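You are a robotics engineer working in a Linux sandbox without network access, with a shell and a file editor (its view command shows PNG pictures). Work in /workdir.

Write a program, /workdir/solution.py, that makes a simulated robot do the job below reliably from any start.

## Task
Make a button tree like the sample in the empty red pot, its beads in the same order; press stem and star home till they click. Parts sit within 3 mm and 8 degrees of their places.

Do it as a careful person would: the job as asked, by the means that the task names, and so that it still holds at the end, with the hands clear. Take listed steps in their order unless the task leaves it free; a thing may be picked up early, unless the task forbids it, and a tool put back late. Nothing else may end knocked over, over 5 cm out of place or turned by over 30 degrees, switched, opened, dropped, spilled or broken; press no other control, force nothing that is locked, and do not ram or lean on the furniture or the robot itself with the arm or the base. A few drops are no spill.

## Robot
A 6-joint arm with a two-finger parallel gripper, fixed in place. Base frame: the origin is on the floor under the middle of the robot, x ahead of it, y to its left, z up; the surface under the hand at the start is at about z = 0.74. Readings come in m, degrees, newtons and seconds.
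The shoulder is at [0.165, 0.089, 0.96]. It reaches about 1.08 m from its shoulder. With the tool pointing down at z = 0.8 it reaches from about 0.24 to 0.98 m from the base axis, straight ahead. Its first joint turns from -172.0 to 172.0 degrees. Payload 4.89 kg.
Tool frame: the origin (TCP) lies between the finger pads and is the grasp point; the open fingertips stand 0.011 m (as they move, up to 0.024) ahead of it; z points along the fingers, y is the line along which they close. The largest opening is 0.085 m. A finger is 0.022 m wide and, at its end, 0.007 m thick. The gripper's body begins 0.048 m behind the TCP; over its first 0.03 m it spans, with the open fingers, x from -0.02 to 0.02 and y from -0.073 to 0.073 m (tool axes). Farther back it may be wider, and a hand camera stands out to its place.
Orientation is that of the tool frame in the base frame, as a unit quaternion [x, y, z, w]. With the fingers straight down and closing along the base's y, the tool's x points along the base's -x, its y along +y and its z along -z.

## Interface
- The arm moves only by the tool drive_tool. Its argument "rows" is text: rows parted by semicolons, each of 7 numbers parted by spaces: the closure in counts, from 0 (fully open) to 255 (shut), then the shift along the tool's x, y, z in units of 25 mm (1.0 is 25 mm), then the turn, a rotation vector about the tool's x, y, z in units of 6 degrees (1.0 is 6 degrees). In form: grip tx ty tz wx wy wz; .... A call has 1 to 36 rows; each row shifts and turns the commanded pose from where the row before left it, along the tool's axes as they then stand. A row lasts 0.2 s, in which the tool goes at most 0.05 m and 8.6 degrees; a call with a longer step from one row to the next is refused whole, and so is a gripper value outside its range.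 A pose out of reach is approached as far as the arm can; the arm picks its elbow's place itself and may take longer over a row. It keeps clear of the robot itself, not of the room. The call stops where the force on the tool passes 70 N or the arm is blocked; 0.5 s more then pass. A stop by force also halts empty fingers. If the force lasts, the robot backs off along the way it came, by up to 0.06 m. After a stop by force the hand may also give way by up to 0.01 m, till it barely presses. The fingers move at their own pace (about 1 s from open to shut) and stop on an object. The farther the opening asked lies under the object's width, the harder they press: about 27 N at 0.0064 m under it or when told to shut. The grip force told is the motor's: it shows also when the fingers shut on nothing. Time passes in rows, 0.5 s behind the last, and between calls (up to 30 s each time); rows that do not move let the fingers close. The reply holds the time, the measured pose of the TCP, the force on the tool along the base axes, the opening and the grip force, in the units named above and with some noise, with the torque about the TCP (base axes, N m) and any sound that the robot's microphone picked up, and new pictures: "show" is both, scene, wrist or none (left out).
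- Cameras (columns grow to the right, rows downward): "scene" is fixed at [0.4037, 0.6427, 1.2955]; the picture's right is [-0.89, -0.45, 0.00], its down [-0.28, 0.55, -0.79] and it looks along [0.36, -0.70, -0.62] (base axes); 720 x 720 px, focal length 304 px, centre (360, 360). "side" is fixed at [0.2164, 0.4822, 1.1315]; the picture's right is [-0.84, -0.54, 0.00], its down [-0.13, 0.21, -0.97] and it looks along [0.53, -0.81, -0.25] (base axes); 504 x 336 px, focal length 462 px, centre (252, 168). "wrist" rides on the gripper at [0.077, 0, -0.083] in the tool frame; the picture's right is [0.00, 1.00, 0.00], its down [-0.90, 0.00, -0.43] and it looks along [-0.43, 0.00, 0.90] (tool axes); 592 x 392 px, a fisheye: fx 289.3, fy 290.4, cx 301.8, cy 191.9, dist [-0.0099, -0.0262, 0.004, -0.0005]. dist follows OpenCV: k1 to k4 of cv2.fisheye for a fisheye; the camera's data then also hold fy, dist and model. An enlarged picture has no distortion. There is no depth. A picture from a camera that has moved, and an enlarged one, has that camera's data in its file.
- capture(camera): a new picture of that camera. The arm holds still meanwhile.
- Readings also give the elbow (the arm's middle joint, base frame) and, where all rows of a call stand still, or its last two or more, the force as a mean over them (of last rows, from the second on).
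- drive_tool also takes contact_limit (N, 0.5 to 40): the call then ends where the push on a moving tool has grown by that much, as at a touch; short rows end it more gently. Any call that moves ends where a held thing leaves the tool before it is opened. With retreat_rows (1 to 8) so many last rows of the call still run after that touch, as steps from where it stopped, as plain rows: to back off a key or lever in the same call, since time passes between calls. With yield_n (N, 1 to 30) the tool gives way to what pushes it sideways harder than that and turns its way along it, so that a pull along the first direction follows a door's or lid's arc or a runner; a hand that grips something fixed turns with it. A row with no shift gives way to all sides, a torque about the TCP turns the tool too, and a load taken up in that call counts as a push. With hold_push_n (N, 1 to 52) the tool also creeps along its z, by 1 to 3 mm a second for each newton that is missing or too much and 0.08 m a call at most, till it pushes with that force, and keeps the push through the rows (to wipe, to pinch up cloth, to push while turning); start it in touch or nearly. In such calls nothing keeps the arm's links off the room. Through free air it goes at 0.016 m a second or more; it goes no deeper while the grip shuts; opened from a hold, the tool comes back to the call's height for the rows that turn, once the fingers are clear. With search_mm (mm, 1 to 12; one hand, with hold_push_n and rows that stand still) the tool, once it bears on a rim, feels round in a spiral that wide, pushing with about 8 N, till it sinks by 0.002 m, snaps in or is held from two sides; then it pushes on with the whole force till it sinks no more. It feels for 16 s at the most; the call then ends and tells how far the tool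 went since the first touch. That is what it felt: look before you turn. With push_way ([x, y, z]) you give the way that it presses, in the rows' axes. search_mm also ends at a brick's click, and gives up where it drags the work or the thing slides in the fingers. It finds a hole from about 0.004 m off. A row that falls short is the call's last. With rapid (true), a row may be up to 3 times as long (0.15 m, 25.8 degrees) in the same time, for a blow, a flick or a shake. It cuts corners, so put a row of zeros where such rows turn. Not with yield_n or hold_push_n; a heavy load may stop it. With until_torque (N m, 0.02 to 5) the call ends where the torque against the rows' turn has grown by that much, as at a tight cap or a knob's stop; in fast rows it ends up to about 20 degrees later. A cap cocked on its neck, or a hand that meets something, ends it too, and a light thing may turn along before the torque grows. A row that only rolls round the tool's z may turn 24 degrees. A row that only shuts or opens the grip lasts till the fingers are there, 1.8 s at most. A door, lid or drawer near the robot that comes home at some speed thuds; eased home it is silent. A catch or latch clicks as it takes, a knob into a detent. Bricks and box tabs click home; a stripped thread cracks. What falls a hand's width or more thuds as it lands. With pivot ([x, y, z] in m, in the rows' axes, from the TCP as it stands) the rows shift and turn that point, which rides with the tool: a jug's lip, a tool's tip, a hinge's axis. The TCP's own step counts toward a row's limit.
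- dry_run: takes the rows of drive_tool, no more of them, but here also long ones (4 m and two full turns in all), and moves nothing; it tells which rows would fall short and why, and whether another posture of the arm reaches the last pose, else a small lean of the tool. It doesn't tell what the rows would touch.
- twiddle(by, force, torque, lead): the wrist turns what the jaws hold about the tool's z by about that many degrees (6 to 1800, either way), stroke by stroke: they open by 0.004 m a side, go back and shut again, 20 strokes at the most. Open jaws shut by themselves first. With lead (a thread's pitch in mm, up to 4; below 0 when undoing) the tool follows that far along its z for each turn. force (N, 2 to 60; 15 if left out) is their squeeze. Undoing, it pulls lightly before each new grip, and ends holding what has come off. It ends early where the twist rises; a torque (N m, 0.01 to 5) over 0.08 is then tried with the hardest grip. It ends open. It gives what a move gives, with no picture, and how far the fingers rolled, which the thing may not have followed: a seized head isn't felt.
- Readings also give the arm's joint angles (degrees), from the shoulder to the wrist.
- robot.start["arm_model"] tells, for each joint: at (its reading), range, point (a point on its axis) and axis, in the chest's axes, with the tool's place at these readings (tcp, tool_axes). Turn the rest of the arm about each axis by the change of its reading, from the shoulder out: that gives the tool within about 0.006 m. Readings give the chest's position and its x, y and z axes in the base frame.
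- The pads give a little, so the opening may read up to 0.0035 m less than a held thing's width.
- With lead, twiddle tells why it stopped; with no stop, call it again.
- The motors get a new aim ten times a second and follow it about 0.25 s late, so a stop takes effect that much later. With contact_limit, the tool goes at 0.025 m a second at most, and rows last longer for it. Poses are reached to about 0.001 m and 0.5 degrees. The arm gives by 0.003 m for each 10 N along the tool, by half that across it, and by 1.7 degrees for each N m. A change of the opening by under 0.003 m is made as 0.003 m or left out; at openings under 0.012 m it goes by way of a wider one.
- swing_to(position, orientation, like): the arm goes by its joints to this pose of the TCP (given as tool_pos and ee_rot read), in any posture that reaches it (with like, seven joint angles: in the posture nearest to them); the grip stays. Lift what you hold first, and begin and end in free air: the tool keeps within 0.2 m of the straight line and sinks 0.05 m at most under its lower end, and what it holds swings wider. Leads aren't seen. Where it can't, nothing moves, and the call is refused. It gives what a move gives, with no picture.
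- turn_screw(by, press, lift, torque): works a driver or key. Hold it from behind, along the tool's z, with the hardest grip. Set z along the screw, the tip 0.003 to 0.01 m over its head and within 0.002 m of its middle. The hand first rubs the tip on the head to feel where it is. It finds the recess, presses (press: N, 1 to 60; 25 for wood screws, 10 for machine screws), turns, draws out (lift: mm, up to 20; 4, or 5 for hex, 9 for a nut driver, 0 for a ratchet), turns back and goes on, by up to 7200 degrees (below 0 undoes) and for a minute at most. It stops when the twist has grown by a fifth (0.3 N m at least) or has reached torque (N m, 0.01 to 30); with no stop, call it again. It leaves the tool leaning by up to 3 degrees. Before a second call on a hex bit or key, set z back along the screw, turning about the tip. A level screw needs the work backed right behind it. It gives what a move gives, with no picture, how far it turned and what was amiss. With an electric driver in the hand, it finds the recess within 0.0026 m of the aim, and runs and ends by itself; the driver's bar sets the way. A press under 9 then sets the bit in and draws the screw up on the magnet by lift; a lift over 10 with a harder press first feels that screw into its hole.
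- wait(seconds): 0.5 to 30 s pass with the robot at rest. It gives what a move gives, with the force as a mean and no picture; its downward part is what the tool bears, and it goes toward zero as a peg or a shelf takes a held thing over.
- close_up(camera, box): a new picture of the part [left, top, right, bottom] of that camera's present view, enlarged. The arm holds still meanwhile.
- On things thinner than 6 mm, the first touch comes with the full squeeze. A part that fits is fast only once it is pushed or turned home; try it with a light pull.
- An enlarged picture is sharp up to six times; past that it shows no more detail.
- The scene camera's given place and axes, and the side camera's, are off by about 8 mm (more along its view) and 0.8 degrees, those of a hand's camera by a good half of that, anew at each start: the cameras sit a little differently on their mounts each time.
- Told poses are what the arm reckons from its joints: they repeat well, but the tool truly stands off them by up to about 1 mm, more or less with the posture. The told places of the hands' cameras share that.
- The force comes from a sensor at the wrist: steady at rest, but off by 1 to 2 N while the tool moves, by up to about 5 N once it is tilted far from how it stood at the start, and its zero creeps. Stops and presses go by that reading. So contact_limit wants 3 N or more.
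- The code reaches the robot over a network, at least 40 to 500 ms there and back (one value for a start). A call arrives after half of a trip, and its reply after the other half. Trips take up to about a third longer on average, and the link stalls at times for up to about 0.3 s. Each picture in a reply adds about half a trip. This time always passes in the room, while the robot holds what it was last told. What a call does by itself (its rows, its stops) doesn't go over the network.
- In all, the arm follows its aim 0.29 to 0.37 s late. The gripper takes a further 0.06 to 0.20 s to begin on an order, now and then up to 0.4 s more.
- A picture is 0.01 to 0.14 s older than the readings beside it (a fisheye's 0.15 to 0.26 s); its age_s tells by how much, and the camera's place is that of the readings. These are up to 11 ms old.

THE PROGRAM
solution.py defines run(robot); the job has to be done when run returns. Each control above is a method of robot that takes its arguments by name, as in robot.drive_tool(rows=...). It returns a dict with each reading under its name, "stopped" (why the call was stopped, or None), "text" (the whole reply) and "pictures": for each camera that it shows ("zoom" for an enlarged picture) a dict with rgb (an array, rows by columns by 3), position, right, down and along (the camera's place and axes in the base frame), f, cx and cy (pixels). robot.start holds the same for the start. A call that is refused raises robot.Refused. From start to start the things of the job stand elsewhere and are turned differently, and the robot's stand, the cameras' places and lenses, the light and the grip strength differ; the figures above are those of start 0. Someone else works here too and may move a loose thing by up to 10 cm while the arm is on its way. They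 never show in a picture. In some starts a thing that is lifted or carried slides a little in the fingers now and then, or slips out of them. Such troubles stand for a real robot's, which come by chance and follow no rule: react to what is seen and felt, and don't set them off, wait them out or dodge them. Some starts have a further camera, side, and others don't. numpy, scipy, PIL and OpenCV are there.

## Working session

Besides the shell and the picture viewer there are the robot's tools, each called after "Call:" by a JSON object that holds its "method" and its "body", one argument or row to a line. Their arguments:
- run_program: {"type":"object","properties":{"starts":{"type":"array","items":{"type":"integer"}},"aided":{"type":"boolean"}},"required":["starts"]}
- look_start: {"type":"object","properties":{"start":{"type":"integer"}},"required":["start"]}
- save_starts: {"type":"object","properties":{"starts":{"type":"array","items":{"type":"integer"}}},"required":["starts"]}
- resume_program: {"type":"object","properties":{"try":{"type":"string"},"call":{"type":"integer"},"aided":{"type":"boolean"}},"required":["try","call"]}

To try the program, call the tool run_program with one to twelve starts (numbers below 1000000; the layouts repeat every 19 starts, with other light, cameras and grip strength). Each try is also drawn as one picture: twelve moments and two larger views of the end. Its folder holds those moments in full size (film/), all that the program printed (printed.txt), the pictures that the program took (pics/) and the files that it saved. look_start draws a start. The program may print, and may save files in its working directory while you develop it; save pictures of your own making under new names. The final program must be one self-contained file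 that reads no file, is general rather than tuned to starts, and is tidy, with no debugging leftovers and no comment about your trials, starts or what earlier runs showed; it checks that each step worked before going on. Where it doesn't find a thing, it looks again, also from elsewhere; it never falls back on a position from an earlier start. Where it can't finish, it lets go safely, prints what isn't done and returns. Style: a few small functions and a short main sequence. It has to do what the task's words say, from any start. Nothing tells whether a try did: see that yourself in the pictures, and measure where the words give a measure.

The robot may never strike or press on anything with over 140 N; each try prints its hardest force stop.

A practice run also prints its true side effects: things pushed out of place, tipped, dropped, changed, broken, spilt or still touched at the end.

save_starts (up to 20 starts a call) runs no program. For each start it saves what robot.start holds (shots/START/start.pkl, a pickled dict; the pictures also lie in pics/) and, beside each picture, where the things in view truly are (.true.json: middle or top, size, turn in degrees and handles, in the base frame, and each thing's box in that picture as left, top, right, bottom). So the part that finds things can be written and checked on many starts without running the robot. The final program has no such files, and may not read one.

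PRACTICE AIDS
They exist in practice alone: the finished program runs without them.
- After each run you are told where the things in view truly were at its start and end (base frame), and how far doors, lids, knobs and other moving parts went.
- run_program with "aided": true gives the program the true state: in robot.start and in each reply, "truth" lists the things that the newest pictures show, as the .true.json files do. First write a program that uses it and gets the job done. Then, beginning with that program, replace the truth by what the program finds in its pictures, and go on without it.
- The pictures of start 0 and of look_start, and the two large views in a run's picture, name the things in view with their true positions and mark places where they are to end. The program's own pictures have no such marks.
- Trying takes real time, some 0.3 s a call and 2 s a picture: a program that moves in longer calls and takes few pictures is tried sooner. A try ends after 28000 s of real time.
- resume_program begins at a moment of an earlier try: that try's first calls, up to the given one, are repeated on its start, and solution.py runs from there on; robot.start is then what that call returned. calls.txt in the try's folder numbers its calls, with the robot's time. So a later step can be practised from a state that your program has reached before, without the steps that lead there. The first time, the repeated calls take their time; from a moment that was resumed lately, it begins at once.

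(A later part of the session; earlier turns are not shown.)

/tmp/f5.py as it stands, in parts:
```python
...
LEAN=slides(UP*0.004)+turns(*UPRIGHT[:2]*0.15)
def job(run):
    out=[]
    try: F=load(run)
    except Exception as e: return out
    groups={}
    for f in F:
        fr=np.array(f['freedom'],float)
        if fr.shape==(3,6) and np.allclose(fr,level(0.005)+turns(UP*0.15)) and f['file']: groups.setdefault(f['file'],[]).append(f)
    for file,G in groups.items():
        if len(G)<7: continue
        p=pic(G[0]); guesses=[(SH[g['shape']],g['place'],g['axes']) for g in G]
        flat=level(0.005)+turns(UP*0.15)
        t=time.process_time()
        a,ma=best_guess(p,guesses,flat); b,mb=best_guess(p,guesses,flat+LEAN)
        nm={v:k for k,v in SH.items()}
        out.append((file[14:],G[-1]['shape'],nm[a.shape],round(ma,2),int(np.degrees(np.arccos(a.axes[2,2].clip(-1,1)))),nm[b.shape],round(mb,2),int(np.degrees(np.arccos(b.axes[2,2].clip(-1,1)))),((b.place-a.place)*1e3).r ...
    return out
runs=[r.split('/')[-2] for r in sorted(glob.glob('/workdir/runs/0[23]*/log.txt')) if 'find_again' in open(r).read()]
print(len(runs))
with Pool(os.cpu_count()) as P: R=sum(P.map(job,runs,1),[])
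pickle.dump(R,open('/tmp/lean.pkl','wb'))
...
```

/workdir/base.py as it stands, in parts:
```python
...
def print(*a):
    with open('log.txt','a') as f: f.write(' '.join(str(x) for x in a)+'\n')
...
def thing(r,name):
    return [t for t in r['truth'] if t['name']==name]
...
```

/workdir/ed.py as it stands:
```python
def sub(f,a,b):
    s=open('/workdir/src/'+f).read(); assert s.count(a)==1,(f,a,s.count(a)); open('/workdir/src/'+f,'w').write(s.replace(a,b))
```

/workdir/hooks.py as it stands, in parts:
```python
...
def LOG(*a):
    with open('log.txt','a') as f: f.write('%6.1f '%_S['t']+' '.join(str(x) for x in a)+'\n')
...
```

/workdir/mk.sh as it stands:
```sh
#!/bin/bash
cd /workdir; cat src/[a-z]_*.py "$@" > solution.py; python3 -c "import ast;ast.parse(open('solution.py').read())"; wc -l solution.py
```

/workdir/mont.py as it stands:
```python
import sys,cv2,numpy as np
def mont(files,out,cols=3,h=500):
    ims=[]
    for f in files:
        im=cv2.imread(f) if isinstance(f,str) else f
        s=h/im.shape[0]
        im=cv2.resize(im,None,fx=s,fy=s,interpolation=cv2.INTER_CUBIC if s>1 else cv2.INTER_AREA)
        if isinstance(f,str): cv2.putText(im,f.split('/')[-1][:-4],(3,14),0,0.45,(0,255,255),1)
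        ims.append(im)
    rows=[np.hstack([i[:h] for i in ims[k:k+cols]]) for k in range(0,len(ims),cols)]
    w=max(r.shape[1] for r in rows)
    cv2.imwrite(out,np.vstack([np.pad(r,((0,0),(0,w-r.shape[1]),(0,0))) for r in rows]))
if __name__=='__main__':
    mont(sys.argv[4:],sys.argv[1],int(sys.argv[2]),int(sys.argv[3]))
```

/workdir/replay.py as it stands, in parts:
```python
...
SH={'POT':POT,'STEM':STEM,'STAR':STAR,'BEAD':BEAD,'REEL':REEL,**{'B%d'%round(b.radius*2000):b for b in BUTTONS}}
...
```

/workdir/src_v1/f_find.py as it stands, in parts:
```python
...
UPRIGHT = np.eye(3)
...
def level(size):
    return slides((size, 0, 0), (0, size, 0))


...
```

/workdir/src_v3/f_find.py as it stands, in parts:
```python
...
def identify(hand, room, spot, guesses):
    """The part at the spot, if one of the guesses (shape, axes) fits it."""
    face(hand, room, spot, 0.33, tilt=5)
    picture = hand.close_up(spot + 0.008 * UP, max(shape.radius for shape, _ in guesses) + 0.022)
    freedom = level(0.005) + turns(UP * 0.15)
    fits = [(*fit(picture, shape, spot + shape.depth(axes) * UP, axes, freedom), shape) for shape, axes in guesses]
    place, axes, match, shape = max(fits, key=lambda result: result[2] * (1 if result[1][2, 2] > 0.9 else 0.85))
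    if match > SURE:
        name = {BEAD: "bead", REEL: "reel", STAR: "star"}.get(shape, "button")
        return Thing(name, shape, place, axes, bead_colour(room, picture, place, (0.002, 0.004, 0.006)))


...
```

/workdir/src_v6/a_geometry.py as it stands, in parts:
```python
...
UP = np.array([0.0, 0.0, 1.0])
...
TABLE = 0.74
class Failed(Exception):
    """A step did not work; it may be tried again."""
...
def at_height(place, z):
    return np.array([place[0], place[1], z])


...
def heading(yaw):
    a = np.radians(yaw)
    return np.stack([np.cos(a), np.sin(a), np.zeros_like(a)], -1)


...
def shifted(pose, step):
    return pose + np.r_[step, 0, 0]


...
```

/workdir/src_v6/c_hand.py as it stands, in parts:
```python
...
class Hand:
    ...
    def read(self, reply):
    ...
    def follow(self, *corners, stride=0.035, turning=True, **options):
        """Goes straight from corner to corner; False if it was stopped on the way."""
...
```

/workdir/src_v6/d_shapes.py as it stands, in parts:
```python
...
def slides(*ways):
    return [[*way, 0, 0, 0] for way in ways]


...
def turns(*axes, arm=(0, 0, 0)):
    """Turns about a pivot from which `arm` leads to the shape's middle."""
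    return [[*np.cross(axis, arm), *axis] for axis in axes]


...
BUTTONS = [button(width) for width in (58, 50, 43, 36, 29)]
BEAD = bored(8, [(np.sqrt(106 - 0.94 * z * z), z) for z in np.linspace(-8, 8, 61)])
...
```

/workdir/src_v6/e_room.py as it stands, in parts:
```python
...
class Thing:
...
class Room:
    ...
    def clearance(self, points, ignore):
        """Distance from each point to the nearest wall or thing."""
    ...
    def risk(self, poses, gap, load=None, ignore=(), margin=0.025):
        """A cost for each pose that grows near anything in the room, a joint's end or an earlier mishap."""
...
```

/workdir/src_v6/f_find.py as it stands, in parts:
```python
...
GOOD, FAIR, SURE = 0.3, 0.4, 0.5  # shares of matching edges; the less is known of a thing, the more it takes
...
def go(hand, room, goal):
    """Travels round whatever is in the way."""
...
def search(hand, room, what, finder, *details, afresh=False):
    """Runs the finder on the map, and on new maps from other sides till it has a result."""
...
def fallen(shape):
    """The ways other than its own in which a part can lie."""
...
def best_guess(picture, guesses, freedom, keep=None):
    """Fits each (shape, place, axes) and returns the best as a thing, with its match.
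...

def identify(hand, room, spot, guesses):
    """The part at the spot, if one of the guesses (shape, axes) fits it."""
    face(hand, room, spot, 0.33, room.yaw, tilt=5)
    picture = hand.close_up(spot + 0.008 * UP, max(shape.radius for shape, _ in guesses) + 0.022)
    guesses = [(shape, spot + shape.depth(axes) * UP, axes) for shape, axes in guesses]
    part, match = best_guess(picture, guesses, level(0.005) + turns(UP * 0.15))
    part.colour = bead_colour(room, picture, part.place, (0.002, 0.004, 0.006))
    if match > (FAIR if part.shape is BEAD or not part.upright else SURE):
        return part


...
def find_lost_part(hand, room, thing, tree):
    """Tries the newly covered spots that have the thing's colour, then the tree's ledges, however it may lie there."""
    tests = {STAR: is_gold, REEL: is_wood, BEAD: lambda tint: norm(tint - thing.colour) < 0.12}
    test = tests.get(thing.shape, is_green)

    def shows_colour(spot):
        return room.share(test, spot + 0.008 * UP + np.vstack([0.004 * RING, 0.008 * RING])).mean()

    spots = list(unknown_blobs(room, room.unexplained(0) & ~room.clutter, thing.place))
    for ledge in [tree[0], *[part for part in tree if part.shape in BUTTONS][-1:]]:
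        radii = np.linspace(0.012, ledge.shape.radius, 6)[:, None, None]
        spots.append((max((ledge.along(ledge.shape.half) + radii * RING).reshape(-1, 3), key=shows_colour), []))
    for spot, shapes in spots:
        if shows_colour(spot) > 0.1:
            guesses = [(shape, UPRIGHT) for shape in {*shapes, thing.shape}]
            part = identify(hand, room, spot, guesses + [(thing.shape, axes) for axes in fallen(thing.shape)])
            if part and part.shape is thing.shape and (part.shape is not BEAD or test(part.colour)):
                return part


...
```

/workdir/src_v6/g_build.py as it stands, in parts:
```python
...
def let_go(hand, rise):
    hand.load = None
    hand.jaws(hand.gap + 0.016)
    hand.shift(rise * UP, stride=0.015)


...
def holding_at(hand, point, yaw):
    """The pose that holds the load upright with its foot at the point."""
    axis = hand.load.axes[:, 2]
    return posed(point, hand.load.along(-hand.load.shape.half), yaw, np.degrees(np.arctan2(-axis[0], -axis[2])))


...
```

```bash
cd /workdir && python3 - <<'E'
s=open('/tmp/f5.py').read()
i=s.index('with Pool')
s=s[:i]+'''R=[]
with Pool(2) as P:
    for out in P.imap_unordered(job,runs[::-1]):
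        R+=out; pickle.dump(R,open('/tmp/lean.pkl','wb'))
        for r in out: print(*r,flush=True)
'''
s=s.replace("a,ma=best_guess(p,guesses,flat); ","""fits=[(Thing('',SH[g['shape']],g['out'][0],g['out'][1]),g['out'][2]*(1 if g['shape']=='STAR' else np.interp(g['out'][1][2,2],[-1,0,1],[.75,.85,1]))) for g in G]; a,ma=max(fits,key=lambda r:r[1]); """)
s=s.replace("b,mb=best_guess(p,guesses,flat+LEAN)","b,mb=best_guess(p,[g for g in guesses if g[0] is guesses[-1][0]],flat+LEAN)")
open('/tmp/f5.py','w').write(s)
E
OMP_NUM_THREADS=1 nohup python3 /tmp/f5.py > /tmp/f5.out 2>&1 &
sleep 420; cat /tmp/f5.out | cut -c1-120
```

```text
54
035_start223/pics/154_zoom.png B58 B58 0.73 0 B58 0.77 0 [0.0, -0.0, -1.0] 3
035_start219/pics/230_zoom.png BEAD BEAD 0.73 0 BEAD 0.74 0 [0.0, -0.0, -0.0] 1
035_start219/pics/343_zoom.png BEAD BEAD 0.55 89 BEAD 0.67 89 [1.0, 0.0, -1.0] 1
035_start219/pics/384_zoom.png BEAD BEAD 0.53 89 BEAD 0.61 91 [1.0, 0.0, -1.0] 1
035_start219/pics/408_zoom.png BEAD BEAD 0.54 89 BEAD 0.63 91 [0.0, 0.0, -1.0] 1
035_start218/pics/176_zoom.png BEAD BEAD 0.61 0 BEAD 0.63 1 [1.0, -0.0, -1.0] 1
035_start215/pics/304_zoom.png BEAD BEAD 0.64 0 BEAD 0.66 0 [1.0, 0.0, -2.0] 1
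035_start214/pics/284_zoom.png B36 B36 0.75 0 B36 0.74 0 [0.0, 0.0, -0.0] 3
034_start210/pics/253_zoom.png B43 B43 0.5 89 B43 0.54 92 [1.0, 1.0, -4.0] 3
034_start209/pics/330_zoom.png B29 B29 0.77 0 B29 0.76 0 [0.0, -0.0, -0.0] 3
034_start209/pics/381_zoom.png BEAD BEAD 0.77 0 BEAD 0.76 0 [-0.0, -0.0, 0.0] 1
034_start207/pics/177_zoom.png B58 B58 0.65 89 B58 0.68 90 [1.0, 0.0, -1.0] 3
034_start207/pics/216_zoom.png B58 B58 0.54 180 B58 0.54 179 [-0.0, -0.0, 0.0] 3
034_start207/pics/250_zoom.png B58 B58 0.74 0 B58 0.73 0 [0.0, -0.0, -0.0] 3
034_start207/pics/336_zoom.png BEAD BEAD 0.76 0 BEAD 0.75 0 [0.0, -0.0, -0.0] 1
034_start205/pics/162_zoom.png B58 B58 0.73 0 B58 0.76 0 [0.0, -0.0, -1.0] 3
034_start205/pics/358_zoom.png B29 B29 0.76 0 B29 0.77 1 [0.0, 0.0, -0.0] 3
034_start205/pics/389_zoom.png B29 B29 0.76 0 B29 0.78 0 [0.0, 0.0, -0.0] 3
034_start204/pics/158_zoom.png B58 B58 0.81 0 B58 0.8 0 [0.0, -0.0, -0.0] 3
034_start206/pics/378_zoom.png STAR STAR 0.66 94 STAR 0.67 93 [-0.0, 0.0, 1.0] 11
034_start206/pics/438_zoom.png STAR STAR 0.64 0 STAR 0.66 0 [-0.0, -0.0, 0.0] 11
034_start201/pics/144_zoom.png REEL REEL 0.71 0 REEL 0.72 0 [-0.0, -0.0, 1.0] 2
034_start200/pics/322_zoom.png B29 B29 0.66 0 B29 0.68 0 [0.0, -0.0, -0.0] 3
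031_start101/pics/286_zoom.png BEAD BEAD 0.79 0 BEAD 0.79 0 [-0.0, -0.0, 0.0] 1
031_start101/pics/469_zoom.png STAR STAR 0.68 94 STAR 0.7 93 [-1.0, -0.0, 2.0] 11
030_start9/pics/191_zoom.png REEL REEL 0.19 0 REEL 0.2 22 [-3.0, -1.0, -6.0] 2
030_start9/pics/194_zoom.png REEL BEAD 0.19 0 REEL 0.18 67 [-6.0, -22.0, 3.0] 2
030_start9/pics/196_zoom.png REEL REEL 0.73 0 REEL 0.76 0 [-0.0, -0.0, 0.0] 2
030_start9/pics/457_zoom.png STAR STAR 0.71 94 STAR 0.75 92 [-1.0, -0.0, 2.0] 11
033_start101/pics/310_zoom.png BEAD BEAD 0.65 0 BEAD 0.68 1 [1.0, -0.0, -2.0] 1
033_start101/pics/449_zoom.png STAR STAR 0.19 72 STAR 0.25 73 [2.0, 0.0, -3.0] 11
033_start101/pics/470_zoom.png STAR STAR 0.23 72 STAR 0.28 177 [5.0, 2.0, -2.0] 11
033_start101/pics/472_zoom.png STAR STAR 0.66 94 STAR 0.68 94 [-1.0, 1.0, 2.0] 11
030_start6/pics/143_zoom.png REEL REEL 0.14 89 REEL 0.17 109 [7.0, -4.0, 9.0] 2
030_start6/pics/146_zoom.png REEL REEL 0.2 0 REEL 0.23 72 [-3.0, 2.0, -0.0] 2
030_start6/pics/148_zoom.png REEL REEL 0.23 0 REEL 0.26 17 [3.0, -1.0, 4.0] 2
030_start6/pics/150_zoom.png REEL BEAD 0.2 0 REEL 0.14 85 [6.0, -13.0, 10.0] 2
030_start6/pics/153_zoom.png REEL REEL 0.68 0 REEL 0.67 0 [-0.0, -0.0, 0.0] 2
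030_start6/pics/418_zoom.png STAR STAR 0.66 94 STAR 0.67 95 [-0.0, 0.0, 1.0] 11
030_start7/pics/284_zoom.png B50 B50 0.74 0 B50 0.78 0 [0.0, -0.0, -1.0] 3
030_start7/pics/356_zoom.png B43 B43 0.52 180 B43 0.54 179 [0.0, -0.0, -1.0] 3
030_start7/pics/389_zoom.png B43 B43 0.73 0 B43 0.79 0 [0.0, 0.0, -1.0] 3
030_start7/pics/470_zoom.png BEAD BEAD 0.59 0 BEAD 0.6 0 [1.0, -0.0, -3.0] 1
030_start7/pics/564_zoom.png STAR STAR 0.64 94 STAR 0.68 94 [-1.0, 0.0, 2.0] 11
030_start3/pics/303_zoom.png BEAD BEAD 0.61 0 BEAD 0.63 1 [1.0, -0.0, -1.0] 1
030_start3/pics/375_zoom.png BEAD BEAD 0.24 89 BEAD 0.36 72 [-3.0, -0.0, 2.0] 1
030_start3/pics/377_zoom.png BEAD BEAD 0.58 89 BEAD 0.58 89 [-0.0, -0.0, 1.0] 1
030_start3/pics/449_zoom.png BEAD BEAD 0.63 0 BEAD 0.66 1 [1.0, -0.0, -2.0] 1
030_start11/pics/167_zoom.png B58 B58 0.57 180 B58 0.59 179 [0.0, -0.0, -1.0] 3
030_start11/pics/202_zoom.png B58 B58 0.79 0 B58 0.78 0 [-0.0, 0.0, 0.0] 3
030_start11/pics/312_zoom.png B43 B43 0.82 0 B43 0.83 0 [0.0, 0.0, -0.0] 3
030_start11/pics/385_zoom.png B36 B36 0.83 0 B36 0.83 0 [0.0, -0.0, -0.0] 3
030_start11/pics/458_zoom.png B29 B29 0.25 89 B29 0.36 109 [-4.0, 12.0, -4.0] 3
030_start11/pics/460_zoom.png B29 B29 0.26 89 B29 0.36 84 [-13.0, 12.0, 1.0] 3
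030_start11/pics/463_zoom.png B29 B29 0.55 179 B29 0.56 179 [0.0, -0.0, -0.0] 3
029_start5/pics/325_zoom.png B29 B29 0.79 0 B29 0.78 0 [0.0, 0.0, -0.0] 3
030_start1/pics/162_zoom.png B58 B58 0.75 0 B58 0.77 0 [0.0, -0.0, -1.0] 3
030_start1/pics/235_zoom.png B50 B50 0.77 0 B50 0.8 0 [0.0, 0.0, -0.0] 3
030_start1/pics/342_zoom.png B36 B36 0.78 0 B36 0.81 0 [0.0, -0.0, -0.0] 3
030_start1/pics/412_zoom.png B29 B29 0.27 89 B29 0.29 95 [-15.0, 6.0, -2.0] 3
030_start1/pics/414_zoom.png B29 B29 0.34 89 B29 0.36 95 [7.0, 10.0, -3.0] 3
030_start1/pics/416_zoom.png B29 B29 0.8 0 B29 0.8 0 [-0.0, -0.0, 0.0] 3
030_start1/pics/493_zoom.png STAR STAR 0.66 94 STAR 0.69 94 [-0.0, -0.0, 1.0] 11
030_start1/pics/532_zoom.png STAR STAR 0.72 94 STAR 0.73 94 [-0.0, 0.0, 1.0] 10
029_start0/pics/246_zoom.png BEAD BEAD 0.73 0 BEAD 0.73 0 [-0.0, -0.0, 0.0] 1
029_start24/pics/375_zoom.png STAR STAR 0.69 72 STAR 0.71 71 [0.0, 0.0, -1.0] 11
029_start24/pics/421_zoom.png STAR STAR 0.64 0 STAR 0.65 0 [-1.0, -0.0, 1.0] 10
028_start6/pics/139_zoom.png REEL REEL 0.15 0 REEL 0.16 96 [-4.0, -2.0, 2.0] 2
028_start6/pics/142_zoom.png REEL REEL 0.17 89 REEL 0.23 19 [9.0, -3.0, 4.0] 2
028_start6/pics/144_zoom.png REEL REEL 0.18 0 REEL 0.21 17 [-6.0, -7.0, 0.0] 2
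028_start6/pics/146_zoom.png REEL BEAD 0.14 0 REEL 0.15 13 [9.0, -4.0, 5.0] 2
028_start6/pics/149_zoom.png REEL REEL 0.16 0 REEL 0.22 18 [4.0, -2.0, 0.0] 2
028_start6/pics/151_zoom.png REEL BEAD 0.21 0 REEL 0.15 80 [-10.0, -11.0, 9.0] 2
028_start6/pics/165_zoom.png REEL REEL 0.24 0 REEL 0.24 4 [-2.0, 1.0, 4.0] 2
028_start6/pics/167_zoom.png REEL REEL 0.16 0 REEL 0.19 75 [-8.0, -10.0, 1.0] 2
028_start6/pics/169_zoom.png REEL REEL 0.18 0 REEL 0.25 73 [-5.0, 4.0, 1.0] 2
028_start6/pics/171_zoom.png REEL BEAD 0.15 0 REEL 0.18 21 [9.0, -9.0, 3.0] 2
028_start6/pics/174_zoom.png REEL REEL 0.14 0 REEL 0.24 18 [4.0, 1.0, 4.0] 2
028_start6/pics/176_zoom.png REEL BEAD 0.21 0 REEL 0.16 15 [-12.0, 2.0, 4.0] 2
028_start6/pics/178_zoom.png REEL REEL 0.11 0 REEL 0.15 20 [-3.0, -0.0, 2.0] 2
028_start6/pics/182_zoom.png REEL REEL 0.11 89 REEL 0.09 83 [4.0, -1.0, -3.0] 2
028_start6/pics/195_zoom.png REEL REEL 0.14 89 REEL 0.19 73 [2.0, -1.0, 0.0] 2
028_start6/pics/197_zoom.png REEL REEL 0.16 89 REEL 0.2 82 [-2.0, 1.0, 2.0] 2
028_start6/pics/200_zoom.png REEL BEAD 0.14 0 REEL 0.19 15 [9.0, -4.0, 7.0] 2
028_start6/pics/202_zoom.png REEL REEL 0.21 0 REEL 0.23 2 [-1.0, 0.0, 0.0] 2
028_start6/pics/204_zoom.png REEL BEAD 0.19 0 REEL 0.18 15 [-13.0, 1.0, 5.0] 2
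028_start6/pics/206_zoom.png REEL REEL 0.15 89 REEL 0.15 8 [-25.0, -2.0, -8.0] 2
028_start6/pics/209_zoom.png REEL BEAD 0.3 0 REEL 0.31 18 [2.0, 0.0, -2.0] 2
028_start3/pics/163_zoom.png B58 B58 0.12 89 B58 0.26 100 [6.0, 1.0, 3.0] 3
028_start3/pics/165_zoom.png B58 REEL 0.15 0 B58 0.22 100 [-12.0, -15.0, 8.0] 3
028_start3/pics/168_zoom.png B58 B58 0.15 89 B58 0.17 86 [-4.0, 2.0, 3.0] 3
028_start3/pics/170_zoom.png B58 B58 0.17 89 B58 0.26 107 [-7.0, 10.0, -10.0] 3
028_start3/pics/184_zoom.png B58 B58 0.12 89 B58 0.26 100 [12.0, 2.0, 1.0] 3
028_start3/pics/186_zoom.png B58 REEL 0.15 0 B58 0.24 109 [13.0, -6.0, 19.0] 3
028_start3/pics/188_zoom.png B58 B58 0.12 89 B58 0.2 105 [20.0, -1.0, -3.0] 3
028_start3/pics/191_zoom.png B58 BEAD 0.1 0 B58 0.15 71 [-19.0, 19.0, 17.0] 3
028_start3/pics/204_zoom.png B58 B58 0.15 89 B58 0.13 98 [7.0, 6.0, -0.0] 3
028_start3/pics/206_zoom.png B58 B58 0.17 89 B58 0.22 110 [4.0, -9.0, -2.0] 3
028_start1/pics/191_zoom.png B50 B50 0.21 89 B50 0.27 78 [10.0, 11.0, 2.0] 3
028_start1/pics/193_zoom.png B50 B50 0.58 89 B50 0.65 89 [1.0, 0.0, -2.0] 3
028_start1/pics/222_zoom.png B50 B50 0.57 89 B50 0.64 89 [1.0, 0.0, -2.0] 3
028_start1/pics/250_zoom.png B50 B50 0.56 89 B50 0.65 89 [1.0, 0.0, -3.0] 3
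028_start1/pics/278_zoom.png B50 B50 0.55 89 B50 0.64 89 [1.0, 0.0, -3.0] 3
028_start1/pics/306_zoom.png B50 B50 0.57 89 B50 0.65 89 [1.0, 0.0, -2.0] 3
028_start1/pics/334_zoom.png B50 B50 0.56 89 B50 0.64 89 [1.0, 0.0, -3.0] 3
028_start1/pics/361_zoom.png B50 B50 0.55 89 B50 0.64 89 [1.0, 0.0, -3.0] 3
028_start1/pics/389_zoom.png B50 B50 0.58 89 B50 0.65 89 [1.0, 0.0, -2.0] 3
028_start1/pics/416_zoom.png B50 B50 0.56 89 B50 0.65 89 [1.0, 0.0, -2.0] 3
028_start1/pics/443_zoom.png B50 B50 0.56 89 B50 0.64 89 [1.0, 0.0, -2.0] 3
028_start1/pics/470_zoom.png B50 B50 0.56 89 B50 0.64 89 [1.0, 0.0, -2.0] 3
027_start121/pics/218_zoom.png BEAD BEAD 0.74 0 BEAD 0.75 0 [0.0, 0.0, -0.0] 1
027_start118/pics/158_zoom.png B58 B58 0.82 0 B58 0.8 1 [0.0, -0.0, 0.0] 3
022_start5/pics/316_zoom.png B29 B29 0.79 0 B29 0.79 0 [0.0, -0.0, -0.0] 3
028_start11/pics/182_zoom.png BEAD BEAD 0.59 89 BEAD 0.63 89 [0.0, 0.0, -1.0] 1
028_start11/pics/235_zoom.png B50 B50 0.83 0 B50 0.84 0 [-0.0, -0.0, -0.0] 3
028_start11/pics/298_zoom.png B43 B43 0.61 180 B43 0.61 179 [-0.0, 0.0, 0.0] 3
028_start11/pics/330_zoom.png B43 B43 0.8 0 B43 0.81 0 [0.0, 0.0, -0.0] 3
028_start11/pics/409_zoom.png BEAD BEAD 0.76 0 BEAD 0.77 0 [1.0, -0.0, -1.0] 1
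028_start11/pics/460_zoom.png B29 B29 0.22 89 B29 0.32 98 [-2.0, 4.0, 0.0] 3
028_start11/pics/462_zoom.png B29 B29 0.29 89 B29 0.34 95 [-20.0, 6.0, 2.0] 3
028_start11/pics/464_zoom.png B29 B29 0.57 89 B29 0.59 89 [1.0, -1.0, -1.0] 3
028_start11/pics/491_zoom.png B29 B29 0.56 89 B29 0.59 89 [1.0, -3.0, -4.0] 3
028_start11/pics/518_zoom.png B29 B29 0.57 89 B29 0.59 89 [1.0, -1.0, -1.0] 3
028_start11/pics/545_zoom.png B29 B29 0.56 89 B29 0.58 89 [1.0, -2.0, -3.0] 3
028_start11/pics/572_zoom.png B29 B29 0.56 89 B29 0.59 89 [1.0, -1.0, -1.0] 3
028_start11/pics/599_zoom.png B29 B29 0.54 89 B29 0.58 89 [1.0, -1.0, -1.0] 3
028_start11/pics/626_zoom.png B29 B29 0.56 89 B29 0.58 89 [1.0, -3.0, -4.0] 3
028_start11/pics/653_zoom.png B29 B29 0.57 89 B29 0.58 89 [1.0, -2.0, -4.0] 3
028_start11/pics/679_zoom.png B29 B29 0.57 89 B29 0.59 89 [1.0, -2.0, -3.0] 3
028_start11/pics/706_zoom.png B29 B29 0.56 89 B29 0.59 89 [2.0, -3.0, -5.0] 3
028_start11/pics/733_zoom.png B29 B29 0.57 89 B29 0.59 89 [1.0, -1.0, -2.0] 3
022_start17/pics/191_zoom.png B50 B50 0.79 0 B50 0.81 0 [0.0, 0.0, -0.0] 3
021_start16/pics/147_zoom.png B58 B58 0.77 0 B58 0.77 0 [0.0, 0.0, -1.0] 3
021_start14/pics/194_zoom.png B50 B50 0.78 0 B50 0.8 0 [0.0, 0.0, -0.0] 3
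021_start15/pics/237_zoom.png B43 B43 0.57 179 B43 0.59 179 [0.0, -0.0, -1.0] 3
021_start15/pics/264_zoom.png B43 B43 0.73 0 B43 0.8 0 [0.0, 0.0, -1.0] 3
021_start15/pics/323_zoom.png B36 B36 0.74 0 B36 0.77 0 [0.0, 0.0, -1.0] 3
021_start10/pics/178_zoom.png BEAD BEAD 0.57 0 BEAD 0.56 1 [1.0, -0.0, -2.0] 1
021_start13/pics/225_zoom.png BEAD B58 0.13 0 BEAD 0.26 66 [4.0, -21.0, 7.0] 1
021_start13/pics/227_zoom.png BEAD BEAD 0.31 89 BEAD 0.36 89 [-12.0, 5.0, -0.0] 1
021_start13/pics/229_zoom.png BEAD BEAD 0.37 89 BEAD 0.49 75 [-1.0, 0.0, 3.0] 1
021_start13/pics/242_zoom.png BEAD B58 0.11 0 BEAD 0.11 103 [12.0, 14.0, 4.0] 1
021_start13/pics/245_zoom.png BEAD BEAD 0.16 89 BEAD 0.26 101 [23.0, 16.0, -1.0] 1
021_start13/pics/247_zoom.png BEAD BEAD 0.35 89 BEAD 0.43 86 [-1.0, -1.0, 3.0] 1
021_start13/pics/249_zoom.png BEAD BEAD 0.37 89 BEAD 0.53 68 [-2.0, 0.0, 3.0] 1
021_start13/pics/251_zoom.png BEAD BEAD 0.38 89 BEAD 0.21 90 [-2.0, 37.0, 1.0] 1
021_start13/pics/253_zoom.png BEAD BEAD 0.13 89 BEAD 0.28 77 [10.0, -10.0, 3.0] 1
021_start13/pics/256_zoom.png BEAD BEAD 0.02 89 BEAD 0.02 90 [0.0, 0.0, 0.0] 1
021_start13/pics/258_zoom.png BEAD BEAD 0.09 89 BEAD 0.15 82 [1.0, -3.0, -6.0] 1
021_start13/pics/271_zoom.png BEAD BEAD 0.18 89 BEAD 0.17 77 [-6.0, 24.0, -4.0] 1
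021_start13/pics/273_zoom.png BEAD REEL 0.07 0 BEAD 0.07 93 [7.0, -4.0, -10.0] 1
021_start13/pics/275_zoom.png BEAD BEAD 0.1 89 BEAD 0.09 98 [0.0, 2.0, -4.0] 1
021_start13/pics/278_zoom.png BEAD BEAD 0.37 89 BEAD 0.45 101 [-2.0, -0.0, 3.0] 1
021_start13/pics/280_zoom.png BEAD BEAD 0.38 89 BEAD 0.51 68 [4.0, -0.0, 3.0] 1
021_start13/pics/282_zoom.png BEAD BEAD 0.12 89 BEAD 0.29 77 [8.0, -8.0, 3.0] 1
021_start13/pics/284_zoom.png BEAD REEL 0.46 0 BEAD 0.37 18 [1.0, -0.0, -6.0] 1
021_start13/pics/286_zoom.png BEAD BEAD 0.26 89 BEAD 0.32 75 [1.0, -0.0, -3.0] 1
021_start13/pics/288_zoom.png BEAD BEAD 0.44 89 BEAD 0.46 93 [1.0, 0.0, -3.0] 1
```

```bash
cd /workdir && pkill -f f5.py; python3 - <<'E'
from ed import sub
sub('f_find.py','''def identify(hand, room, spot, guesses):
    """The part at the spot, if one of the guesses (shape, axes) fits it."""
''','''def identify(hand, room, spot, guesses, fell=False):
    """The part at the spot, if one of the guesses (shape, axes) fits it; one that fell may lean on something."""
''')
sub('f_find.py','''    part, match = best_guess(picture, guesses, level(0.005) + turns(UP * 0.15))
''','''    freedom = level(0.005) + turns(UP * 0.15)
    part, match = best_guess(picture, guesses, freedom)
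    if fell:
        leaning, better = best_guess(picture, guesses, freedom + slides(UP * 0.004) + turns(*UPRIGHT[:2] * 0.15))
        if better > max(match + 0.15, SURE):
            part, match = leaning, better
''')
sub('f_find.py','''            guesses = [(shape, UPRIGHT) for shape in {*shapes, thing.shape}]
            part = identify(hand, room, spot, guesses + [(thing.shape, axes) for axes in fallen(thing.shape)])
''','''            guesses = [(shape, UPRIGHT) for shape in {*shapes, thing.shape}]
            guesses += [(thing.shape, axes) for axes in fallen(thing.shape)]
            part = identify(hand, room, spot, guesses, fell=True)
''')
E
./mk.sh hooks.py
```

```text
1451 solution.py
```

Call:
{"method": "run_program", "body": {
  "starts": [315]
}}

```text
start 315: the program ran to its end; ended at 771 s after 318 calls; force stops 0; side effects: none; picture: runs/038_start315/film.png
truly, at the start (base frame, m): empty tree pot middle [0.641, -0.039, 0.763], turned 135.0 degrees; trunk reel middle [0.754, -0.196, 0.753], turned -61.0 degrees; largest tree button middle [0.543, -0.227, 0.745], turned -175.0 degrees; barrel bead middle [0.665, 0.097, 0.748], turned -160.0 degrees; large tree button middle [0.424, -0.254, 0.745], turned 179.0 degrees; barrel bead middle [0.785, 0.001, 0.748], turned -51.0 degrees; medium tree button middle [0.77, 0.071, 0.745], turned -132.0 degrees; barrel bead middle [0.437, -0.001, 0.748], turned -164.0 degrees; small tree button middle [0.557, -0.315, 0.744], turned -24.0 degrees; barrel bead middle [0.771, -0.073, 0.748], turned 5.0 degrees; smallest tree button middle [0.834, -0.179, 0.744], turned -131.0 degrees; barrel bead middle [0.511, -0.012, 0.748], turned -146.0 degrees; tree stem middle [0.765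, -0.279, 0.839], turned -101.0 degrees; tree star middle [0.714, -0.268, 0.786], turned -101.0 degrees; long spacer middle [0.55, 0.347, 0.762], turned -90.0 degrees; large turntable middle [0.61, 0.218, 0.757], turned -65.0 degrees
truly, at the end (base frame, m): empty tree pot middle [0.641, -0.039, 0.763], turned 135.0 degrees; trunk reel middle [0.641, -0.039, 0.799], turned -68.0 degrees; largest tree button middle [0.641, -0.039, 0.816], turned -172.0 degrees; barrel bead middle [0.641, -0.039, 0.829], turned -149.0 degrees; large tree button middle [0.641, -0.04, 0.841], turned 174.0 degrees; barrel bead middle [0.641, -0.039, 0.853], turned -29.0 degrees; medium tree button middle [0.641, -0.039, 0.866], turned -130.0 degrees; barrel bead middle [0.641, -0.04, 0.878], turned -151.0 degrees; small tree button middle [0.641, -0.039, 0.891], turned 20.0 degrees; barrel bead middle [0.641, -0.039, 0.903], turned -2.0 degrees; smallest tree button middle [0.642, -0.039, 0.916], turned -131.0 degrees; barrel bead middle [0.641, -0.039, 0.928], turned -144.0 degrees; tree stem middle [0.641, -0.039, 0.855], turned -50.0 degrees; tree star middle [0.641, -0.039, 0.958], turned 180.0 degrees
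The tree is done.
```

```bash
cd /workdir && cat > inject_lean.py <<'E'

# ======== development: lay buttons down so that they lean on another loose part
_L=dict(done=[])
_put_on=put_on
def put_on(hand,room,tree,thing):
    if thing.shape in BUTTONS[:3] and thing not in _L['done']:
        _L['done'].append(thing); k=BUTTONS.index(thing.shape)
        want=(BUTTONS[2],BEAD,BUTTONS[4])[k]; best=None
        for other in [t for t in room.things if t.shape is want and t not in tree]:
            for a in range(0,360,30):
                spot=at_height(other.place+heading(a)*(other.shape.radius+thing.shape.radius-(0.014 if want is BEAD else 0.010)),TABLE+2*other.shape.half+0.006+thing.shape.half)
                for yaw in (a,a-180):
                    yaw=(yaw+180)%360-180
                    pose=holding_at(hand,spot-thing.shape.half*UP,yaw)
                    c=room.risk(pose,hand.gap+0.016,None,[other])+(yaw/60)**2-50*min(room.clearance(spot[None],[other])[0],0.06)
                    if best is None or c<best[0]: best=c,pose
        LOG('  INJECT lean',best)
        go(hand,room,shifted(best[1],0.04*UP)); hand.follow(best[1],stride=0.004,contact_limit=4)
        let_go(hand,0.08); raise Failed('injected lean')
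    return _put_on(hand,room,tree,thing)
E
./mk.sh hooks.py inject_lean.py
```

```text
1471 solution.py
```

Call:
{"method": "run_program", "body": {
  "starts": [0,2,5,8],
  "aided": true
}}

```text
start 0: the program ran to its end; ended at 1059 s after 411 calls; force stops 0; side effects: none; picture: runs/039_start0/film.png
truly, at the start (base frame, m): empty tree pot middle [0.458, -0.27, 0.763], turned -95.0 degrees; trunk reel middle [0.918, -0.099, 0.753], turned 71.0 degrees; largest tree button middle [0.811, -0.508, 0.745], turned -101.0 degrees; barrel bead middle [0.763, -0.288, 0.748], turned -88.0 degrees; large tree button middle [0.565, -0.267, 0.745], turned 176.0 degrees; barrel bead middle [0.855, -0.1, 0.748], turned 87.0 degrees; medium tree button middle [0.799, -0.412, 0.745], turned -127.0 degrees; barrel bead middle [0.8, -0.225, 0.748], turned 86.0 degrees; small tree button middle [0.593, -0.438, 0.744], turned -26.0 degrees; barrel bead middle [0.678, -0.302, 0.748], turned 147.0 degrees; smallest tree button middle [0.871, -0.379, 0.744], turned -79.0 degrees; barrel bead middle [0.908, -0.168, 0.748], turned 126.0 degrees; tree stem middle [0.721, -0.377, 0.839], turned -54.0 degrees; tree star middle [0.678, -0.408, 0.786], turned -54.0 degrees; stem holder middle [0.699, -0.392, 0.757], turned -54.0 degrees
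truly, at the end (base frame, m): empty tree pot middle [0.458, -0.27, 0.763], turned -95.0 degrees; trunk reel middle [0.458, -0.27, 0.799], turned 79.0 degrees; largest tree button middle [0.458, -0.27, 0.816], turned -53.0 degrees; barrel bead middle [0.458, -0.27, 0.829], turned -95.0 degrees; large tree button middle [0.458, -0.271, 0.841], turned 112.0 degrees; barrel bead middle [0.459, -0.27, 0.853], turned 83.0 degrees; medium tree button middle [0.458, -0.271, 0.866], turned -128.0 degrees; barrel bead middle [0.458, -0.27, 0.878], turned 83.0 degrees; small tree button middle [0.458, -0.271, 0.891], turned -26.0 degrees; barrel bead middle [0.458, -0.271, 0.903], turned 146.0 degrees; smallest tree button middle [0.458, -0.271, 0.916], turned -80.0 degrees; barrel bead middle [0.458, -0.271, 0.928], turned 159.0 degrees; tree stem middle [0.458, -0.271, 0.855], turned -53.0 degrees; tree star middle [0.458, -0.271, 0.958], turned 0.0 degrees
Once more: injected lean.
Once more: injected lean.
Once more: injected lean.
The tree is done.

start 2: the program ran to its end; ended at 987 s after 410 calls; force stops 0; side effects: none; picture: runs/039_start2/film.png
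truly, at the start (base frame, m): empty tree pot middle [0.825, -0.311, 0.763], turned 112.0 degrees; trunk reel middle [0.713, -0.087, 0.753], turned -24.0 degrees; largest tree button middle [0.888, -0.047, 0.745], turned 69.0 degrees; barrel bead middle [0.88, -0.188, 0.748], turned -22.0 degrees; large tree button middle [0.497, -0.404, 0.745], turned -73.0 degrees; barrel bead middle [0.661, -0.345, 0.748], turned -23.0 degrees; medium tree button middle [0.576, -0.24, 0.745], turned 103.0 degrees; barrel bead middle [0.839, -0.201, 0.748], turned -143.0 degrees; small tree button middle [0.702, -0.192, 0.744], turned 15.0 degrees; barrel bead middle [0.482, -0.198, 0.748], turned -34.0 degrees; smallest tree button middle [0.652, -0.532, 0.744], turned -26.0 degrees; barrel bead middle [0.782, -0.162, 0.748], turned 46.0 degrees; tree stem middle [0.809, -0.459, 0.839], turned -104.0 degrees; tree star middle [0.758, -0.447, 0.786], turned -104.0 degrees
truly, at the end (base frame, m): empty tree pot middle [0.758, -0.303, 0.763], turned 105.0 degrees; trunk reel middle [0.758, -0.303, 0.799], turned -15.0 degrees; largest tree button middle [0.757, -0.303, 0.816], turned 53.0 degrees; barrel bead middle [0.758, -0.303, 0.829], turned -58.0 degrees; large tree button middle [0.758, -0.303, 0.841], turned -71.0 degrees; barrel bead middle [0.758, -0.303, 0.853], turned -19.0 degrees; medium tree button middle [0.758, -0.303, 0.866], turned 102.0 degrees; barrel bead middle [0.758, -0.303, 0.878], turned -139.0 degrees; small tree button middle [0.757, -0.303, 0.891], turned 17.0 degrees; barrel bead middle [0.758, -0.303, 0.903], turned -36.0 degrees; smallest tree button middle [0.758, -0.303, 0.916], turned 62.0 degrees; barrel bead middle [0.758, -0.303, 0.928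], turned 44.0 degrees; tree stem middle [0.758, -0.303, 0.855], turned -34.0 degrees; tree star middle [0.758, -0.304, 0.958], turned 0.0 degrees
Once more: injected lean.
Once more: injected lean.
Once more: there is no clear way for the arm.
The tree is done.

start 5: the program ran to its end; ended at 1160 s after 448 calls; force stops 0; side effects: none; picture: runs/039_start5/film.png
truly, at the start (base frame, m): empty tree pot middle [0.804, -0.139, 0.763], turned -11.0 degrees; trunk reel middle [0.602, -0.156, 0.753], turned 129.0 degrees; largest tree button middle [0.46, -0.359, 0.745], turned 19.0 degrees; barrel bead middle [0.527, -0.102, 0.748], turned -7.0 degrees; large tree button middle [0.56, -0.322, 0.745], turned -170.0 degrees; barrel bead middle [0.647, -0.533, 0.748], turned -120.0 degrees; medium tree button middle [0.71, -0.27, 0.745], turned -125.0 degrees; barrel bead middle [0.796, -0.323, 0.748], turned -36.0 degrees; small tree button middle [0.369, -0.343, 0.744], turned -71.0 degrees; barrel bead middle [0.514, -0.198, 0.748], turned -52.0 degrees; smallest tree button middle [0.69, -0.483, 0.744], turned -92.0 degrees; barrel bead middle [0.63, -0.322, 0.748], turned -132.0 degrees; tree stem middle [0.816, -0.445, 0.839], turned -107.0 degrees; tree star middle [0.766, -0.429, 0.786], turned -107.0 degrees; long spacer middle [0.55, 0.147, 0.762], turned -90.0 degrees; short spacer middle [0.55, 0.206, 0.748], turned -90.0 degrees
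truly, at the end (base frame, m): empty tree pot middle [0.804, -0.139, 0.763], turned -11.0 degrees; trunk reel middle [0.804, -0.14, 0.799], turned 126.0 degrees; largest tree button middle [0.804, -0.139, 0.816], turned 15.0 degrees; barrel bead middle [0.804, -0.139, 0.829], turned 4.0 degrees; large tree button middle [0.804, -0.139, 0.841], turned -173.0 degrees; barrel bead middle [0.804, -0.139, 0.853], turned -69.0 degrees; medium tree button middle [0.804, -0.14, 0.866], turned -128.0 degrees; barrel bead middle [0.804, -0.14, 0.878], turned -40.0 degrees; small tree button middle [0.804, -0.139, 0.891], turned -70.0 degrees; barrel bead middle [0.804, -0.14, 0.903], turned -51.0 degrees; smallest tree button middle [0.804, -0.14, 0.916], turned -93.0 degrees; barrel bead middle [0.804, -0.14, 0.928], turned -133.0 degrees; tree stem middle [0.804, -0.14, 0.855], turned -107.0 degrees; tree star middle [0.804, -0.14, 0.958], turned -180.0 degrees; long spacer middle [0.55, 0.147, 0.762], turned -90.0 degrees; large turntable middle [0.61, 0.018, 0.757], turned -65.0 degrees
Once more: injected lean.
Once more: injected lean.
Once more: injected lean.
Once more: the bead has shifted.
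The tree is done.

start 8: the program ran to its end; ended at 1158 s after 468 calls; force stops 0; side effects: none; picture: runs/039_start8/film.png
truly, at the start (base frame, m): empty tree pot middle [0.831, -0.002, 0.763], turned -127.0 degrees; trunk reel middle [0.699, -0.049, 0.753], turned 177.0 degrees; largest tree button middle [0.432, -0.216, 0.745], turned 166.0 degrees; barrel bead middle [0.593, 0.011, 0.748], turned -174.0 degrees; large tree button middle [0.564, -0.192, 0.745], turned -43.0 degrees; barrel bead middle [0.554, 0.059, 0.748], turned -104.0 degrees; medium tree button middle [0.564, -0.094, 0.745], turned 167.0 degrees; barrel bead middle [0.649, -0.131, 0.748], turned 86.0 degrees; small tree button middle [0.903, -0.34, 0.744], turned -92.0 degrees; barrel bead middle [0.646, -0.084, 0.748], turned -12.0 degrees; smallest tree button middle [0.67, -0.302, 0.744], turned -128.0 degrees; barrel bead middle [0.68, 0.078, 0.748], turned 39.0 degrees; tree stem middle [0.846, -0.174, 0.839], turned -108.0 degrees; tree star middle [0.796, -0.157, 0.786], turned -108.0 degrees; long spacer middle [0.6, 0.347, 0.762], turned -90.0 degrees; short spacer middle [0.6, 0.406, 0.748], turned -90.0 degrees
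truly, at the end (base frame, m): empty tree pot middle [0.831, -0.002, 0.763], turned -127.0 degrees; trunk reel middle [0.831, -0.001, 0.799], turned -175.0 degrees; largest tree button middle [0.831, -0.002, 0.816], turned 168.0 degrees; barrel bead middle [0.831, -0.002, 0.829], turned -166.0 degrees; large tree button middle [0.831, -0.002, 0.841], turned -37.0 degrees; barrel bead middle [0.831, -0.002, 0.853], turned -86.0 degrees; medium tree button middle [0.831, -0.002, 0.866], turned 170.0 degrees; barrel bead middle [0.831, -0.002, 0.878], turned 27.0 degrees; small tree button middle [0.831, -0.002, 0.891], turned -12.0 degrees; barrel bead middle [0.831, -0.002, 0.903], turned -14.0 degrees; smallest tree button middle [0.832, -0.002, 0.916], turned -108.0 degrees; barrel bead middle [0.832, -0.002, 0.928], turned 59.0 degrees; tree stem middle [0.831, -0.002, 0.855], turned -108.0 degrees; tree star middle [0.831, -0.002, 0.958], turned 180.0 degrees
Once more: injected lean.
Once more: injected lean.
Once more: injected lean.
Once more: the bead slipped out.
Once more: the button slipped out.
The tree is done.
```

```bash
cd /workdir && for s in 0 2 5 8; do echo == $s; grep -E "INJECT|identify|   -> (button|bead|reel)|!!!" runs/039_start$s/log.txt | awk '/INJECT/{on=1} on' | grep -v "!!! put_on" | cut -c1-130 | sed 's/  */ /g'; done
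```

```text
== 0
 287.5 INJECT lean (np.float64(-2.0), array([ 0.8201, -0.447 , 0.777 , -60. , 9.9185]))
 339.4 identify [ 0.8225 -0.4525 0.74 ] call 134
 345.6 -> button [0.19 0.51 0.3 ] [ 0.1 -0.16 0.98]
 468.5 INJECT lean (np.float64(-3.0), array([ 0.7772, -0.2246, 0.784 , 0. , 4.9655]))
 520.2 identify [ 0.765 -0.23 0.74 ] call 203
 525.5 -> button [0.16 0.62 0.21] [0. 0. 1.]
 648.4 INJECT lean (np.float64(-3.0), array([ 0.8447, -0.3783, 0.7774, 0. , -0.0007]))
 699.4 identify [ 0.8375 -0.38 0.74 ] call 272
 705.5 -> button [0.13 0.57 0.3 ] [-0.28 -0.01 0.96]
== 2
 321.6 INJECT lean (np.float64(-3.0), array([ 0.6156, -0.2402, 0.7746, 0. , 0.1142]))
 368.6 identify [ 1.0425 -0.2275 0.74 ] call 158
 375.0 identify [ 1.065 -0.2375 0.74 ] call 160
 385.1 identify [ 1.0425 -0.2575 0.74 ] call 162
 395.8 identify [ 0.62 -0.2425 0.74 ] call 164
 407.9 -> button [0.18 0.53 0.28] [0.18 0.01 0.98]
 520.4 INJECT lean (np.float64(-3.0), array([ 0.6384, -0.345 , 0.7831, 0. , 0.0001]))
 566.1 identify [ 0.63 -0.35 0.74] call 233
 571.6 -> button [0.16 0.63 0.2 ] [-0.5 -0.02 0.87]
 682.7 INJECT lean (np.float64(10169.756288073248), array([ 0.6516, -0.5058, 0.7773, -90. , -0.1146]))
 682.7 !!! go Failed: there is no clear way for the arm
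== 5
 273.3 INJECT lean (np.float64(-2.9850711687991227), array([ 0.7507, -0.2679, 0.7749, 0. , -0.3438]))
 322.5 identify [ 0.755 -0.2675 0.74 ] call 134
 328.3 -> button [0.17 0.52 0.3 ] [0.19 0.01 0.98]
 441.0 INJECT lean (np.float64(-3.0), array([ 0.5351, -0.1963, 0.7832, 0. , -0.1146]))
 489.1 identify [ 0.5425 -0.1975 0.74 ] call 203
 493.9 -> button [0.19 0.58 0.23] [0.34 0.01 0.94]
 608.1 INJECT lean (np.float64(-3.0), array([ 0.6647, -0.4816, 0.7775, 0. , -0.1145]))
 657.3 identify [ 0.85 -0.155 0.74 ] call 272
 663.5 identify [ 0.8525 -0.1275 0.74 ] call 274
 674.4 identify [ 0.8425 -0.1075 0.74 ] call 276
 685.0 identify [ 0.6575 -0.48 0.74 ] call 278
 697.8 -> bead [0.12 0.57 0.31] [-0.32 0.01 0.95]
 697.8 identify [ 1.01 -0.3075 0.74 ] call 280
 710.9 identify [ 1.0125 -0.25 0.74 ] call 282
 722.9 identify [ 1.0175 -0.2925 0.74 ] call 284
 735.0 identify [ 0.8144 -0.1315 0.786 ] call 286
 746.8 identify [ 0.7846 -0.1487 0.846 ] call 288
 788.9 identify [ 0.8475 -0.1625 0.74 ] call 302
 795.4 identify [ 0.8525 -0.14 0.74 ] call 304
 806.1 identify [ 0.6575 -0.48 0.74 ] call 306
 818.2 -> button [0.17 0.52 0.31] [-0.25 -0. 0.97]
 971.8 !!! pick Failed: the bead has shifted
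== 8
 280.2 INJECT lean (np.float64(-3.0), array([ 0.523 , -0.0953, 0.7751, 0. , -0. ]))
 331.2 identify [ 0.5175 -0.0975 0.74 ] call 134
 336.2 -> button [0.17 0.54 0.29] [-0.19 0.01 0.98]
 453.9 INJECT lean (np.float64(-3.0), array([ 0.5746, 0.0576, 0.7834, 0. , -0. ]))
 505.2 identify [0.5875 0.055 0.74 ] call 203
 510.4 -> button [0.19 0.6 0.22] [ 0.32 -0.03 0.95]
 625.7 INJECT lean (np.float64(0.7728212274406929), array([ 0.6562, -0.2802, 0.777 , -60. , 0.1146]))
 676.8 identify [ 0.6525 -0.2775 0.74 ] call 272
 681.9 -> button [0.15 0.55 0.3 ] [-0.13 0.23 0.96]
 753.8 !!! pick Failed: the bead slipped out
 793.2 identify [ 0.645 -0.135 0.74 ] call 319
 797.8 -> bead [0.11 0.22 0.66] [0. 0. 1.]
 960.5 !!! go Failed: the button slipped out
 960.5 !!! look_at_top Failed: the button slipped out
 960.5 !!! start_on Failed: the button slipped out
 999.4 identify [ 0.7475 -0.1725 0.74 ] call 405
1004.5 -> button [0.13 0.62 0.25] [0. 0. 1.]
```

```bash
cd /workdir && awk '$1+0>=685 && $1+0<=698' runs/039_start5/log.txt | grep fit | awk '{print $2,$3,$4,$0}' | sed 's/  */ /g' | cut -d' ' -f1-3,8- | sort -t= -k2 -r | head -8 | cut -c1-170; echo; awk '$1+0>=806 && $1+0<=819' runs/039_start5/log.txt | grep fit | sed 's/  */ /g' | sort -t= -k2 -r | head -4 | cut -c1-170
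```

```text
fit#312 BEAD m=0.88 at [ 0.6629 -0.4805 0.7488] moved [ 5.4 -0.5 0.8] ax [-18.4 0.6] ERR [ 32.9 -158.5 0.8] tilt 0
fit#311 B43 m=0.86 at [ 0.6631 -0.4804 0.7485] moved [ 5.6 -0.4 4. ] ax [-17.8 -0.4] ERR [ 1.1 1.6 -1.5] tilt 15
fit#328 B43 m=0.86 at [ 0.663 -0.4804 0.7485] moved [ 5.5 -0.4 4. ] ax [16. 0.4] ERR [ 1. 1.6 -1.5] tilt 15
fit#313 B36 m=0.65 at [ 0.6602 -0.4803 0.7557] moved [ 2.7 -0.3 11.2] ax [-18.3 -1.2] ERR [-1.8 1.7 5.7] tilt 15
fit#316 B43 m=0.62 at [ 0.6598 -0.4804 0.7554] moved [ 2.3 -0.4 -6.1] ax [32.7 0.3] ERR [-2.2 1.6 5.4] tilt 15
fit#322 B43 m=0.60 at [ 0.6622 -0.4805 0.7518] moved [ 4.7 -0.5 -9.7] ax [-34.6 7.5] ERR [0.2 1.5 1.8] tilt 15
fit#309 B43 m=0.56 at [ 0.6624 -0.4805 0.7445] moved [ 4.9 -0.5 0. ] ax [0. 0.] ERR [ 0.4 1.5 -5.5] tilt 15
fit#320 B43 m=0.56 at [ 0.6609 -0.4819 0.7548] moved [ 3.4 -1.9 -6.7] ax [-19.1 25.1] ERR [-1.1 0.1 4.8] tilt 15

 818.2 fit#590 B43 m=0.87 at [ 0.6625 -0.4806 0.7488] moved [ 5. -0.6 4.3] ax [14.5 -0.5] ERR [ 0.5 1.4 -1.2] tilt 15
 818.2 fit#573 B43 m=0.83 at [ 0.6625 -0.4806 0.7487] moved [ 5. -0.6 4.2] ax [-14.1 -0.1] ERR [ 0.5 1.4 -1.3] tilt 15
 818.2 fit#574 BEAD m=0.82 at [ 0.6631 -0.4818 0.7477] moved [ 5.6 -1.8 -0.3] ax [-17. 13.] ERR [ 33.1 -159.8 -0.3] tilt 0
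 818.2 fit#575 B36 m=0.61 at [ 0.6602 -0.4793 0.7557] moved [ 2.7 0.7 11.2] ax [-15.1 15.7] ERR [-1.8 2.7 5.7] tilt 15
```

```bash
cd /workdir && cat > /tmp/f6.py <<'E'
import re,glob,numpy as np
rows=[]
for f in sorted(glob.glob('/workdir/runs/03*/log.txt')):
    cur=None
    for l in list(open(f))+['  0.0 end']:
        if ' identify ' in l or not ' fit#' in l:
            if cur and cur[1] and len(cur[1])<7:
                s=sorted(cur[1],reverse=True)
                if len(s)>1 and s[0][0]>0.5: rows.append((round(s[0][0]-s[1][0],2),s[0],s[1],f[14:-8],cur[0]))
            cur=[l.split()[0],[]] if ' identify ' in l else None
        elif cur:
            m=re.search(r'fit#\d+ (\S+) m=(\S+)',l); cur[1].append((float(m[2]),m[1]))
rows.sort(); print(len(rows))
for r in rows[:25]: print(*r)
E
python3 /tmp/f6.py; python3 mont.py /tmp/m.png 3 400 runs/039_start5/fit{311,312,574}.jpg
```

```text
0
```

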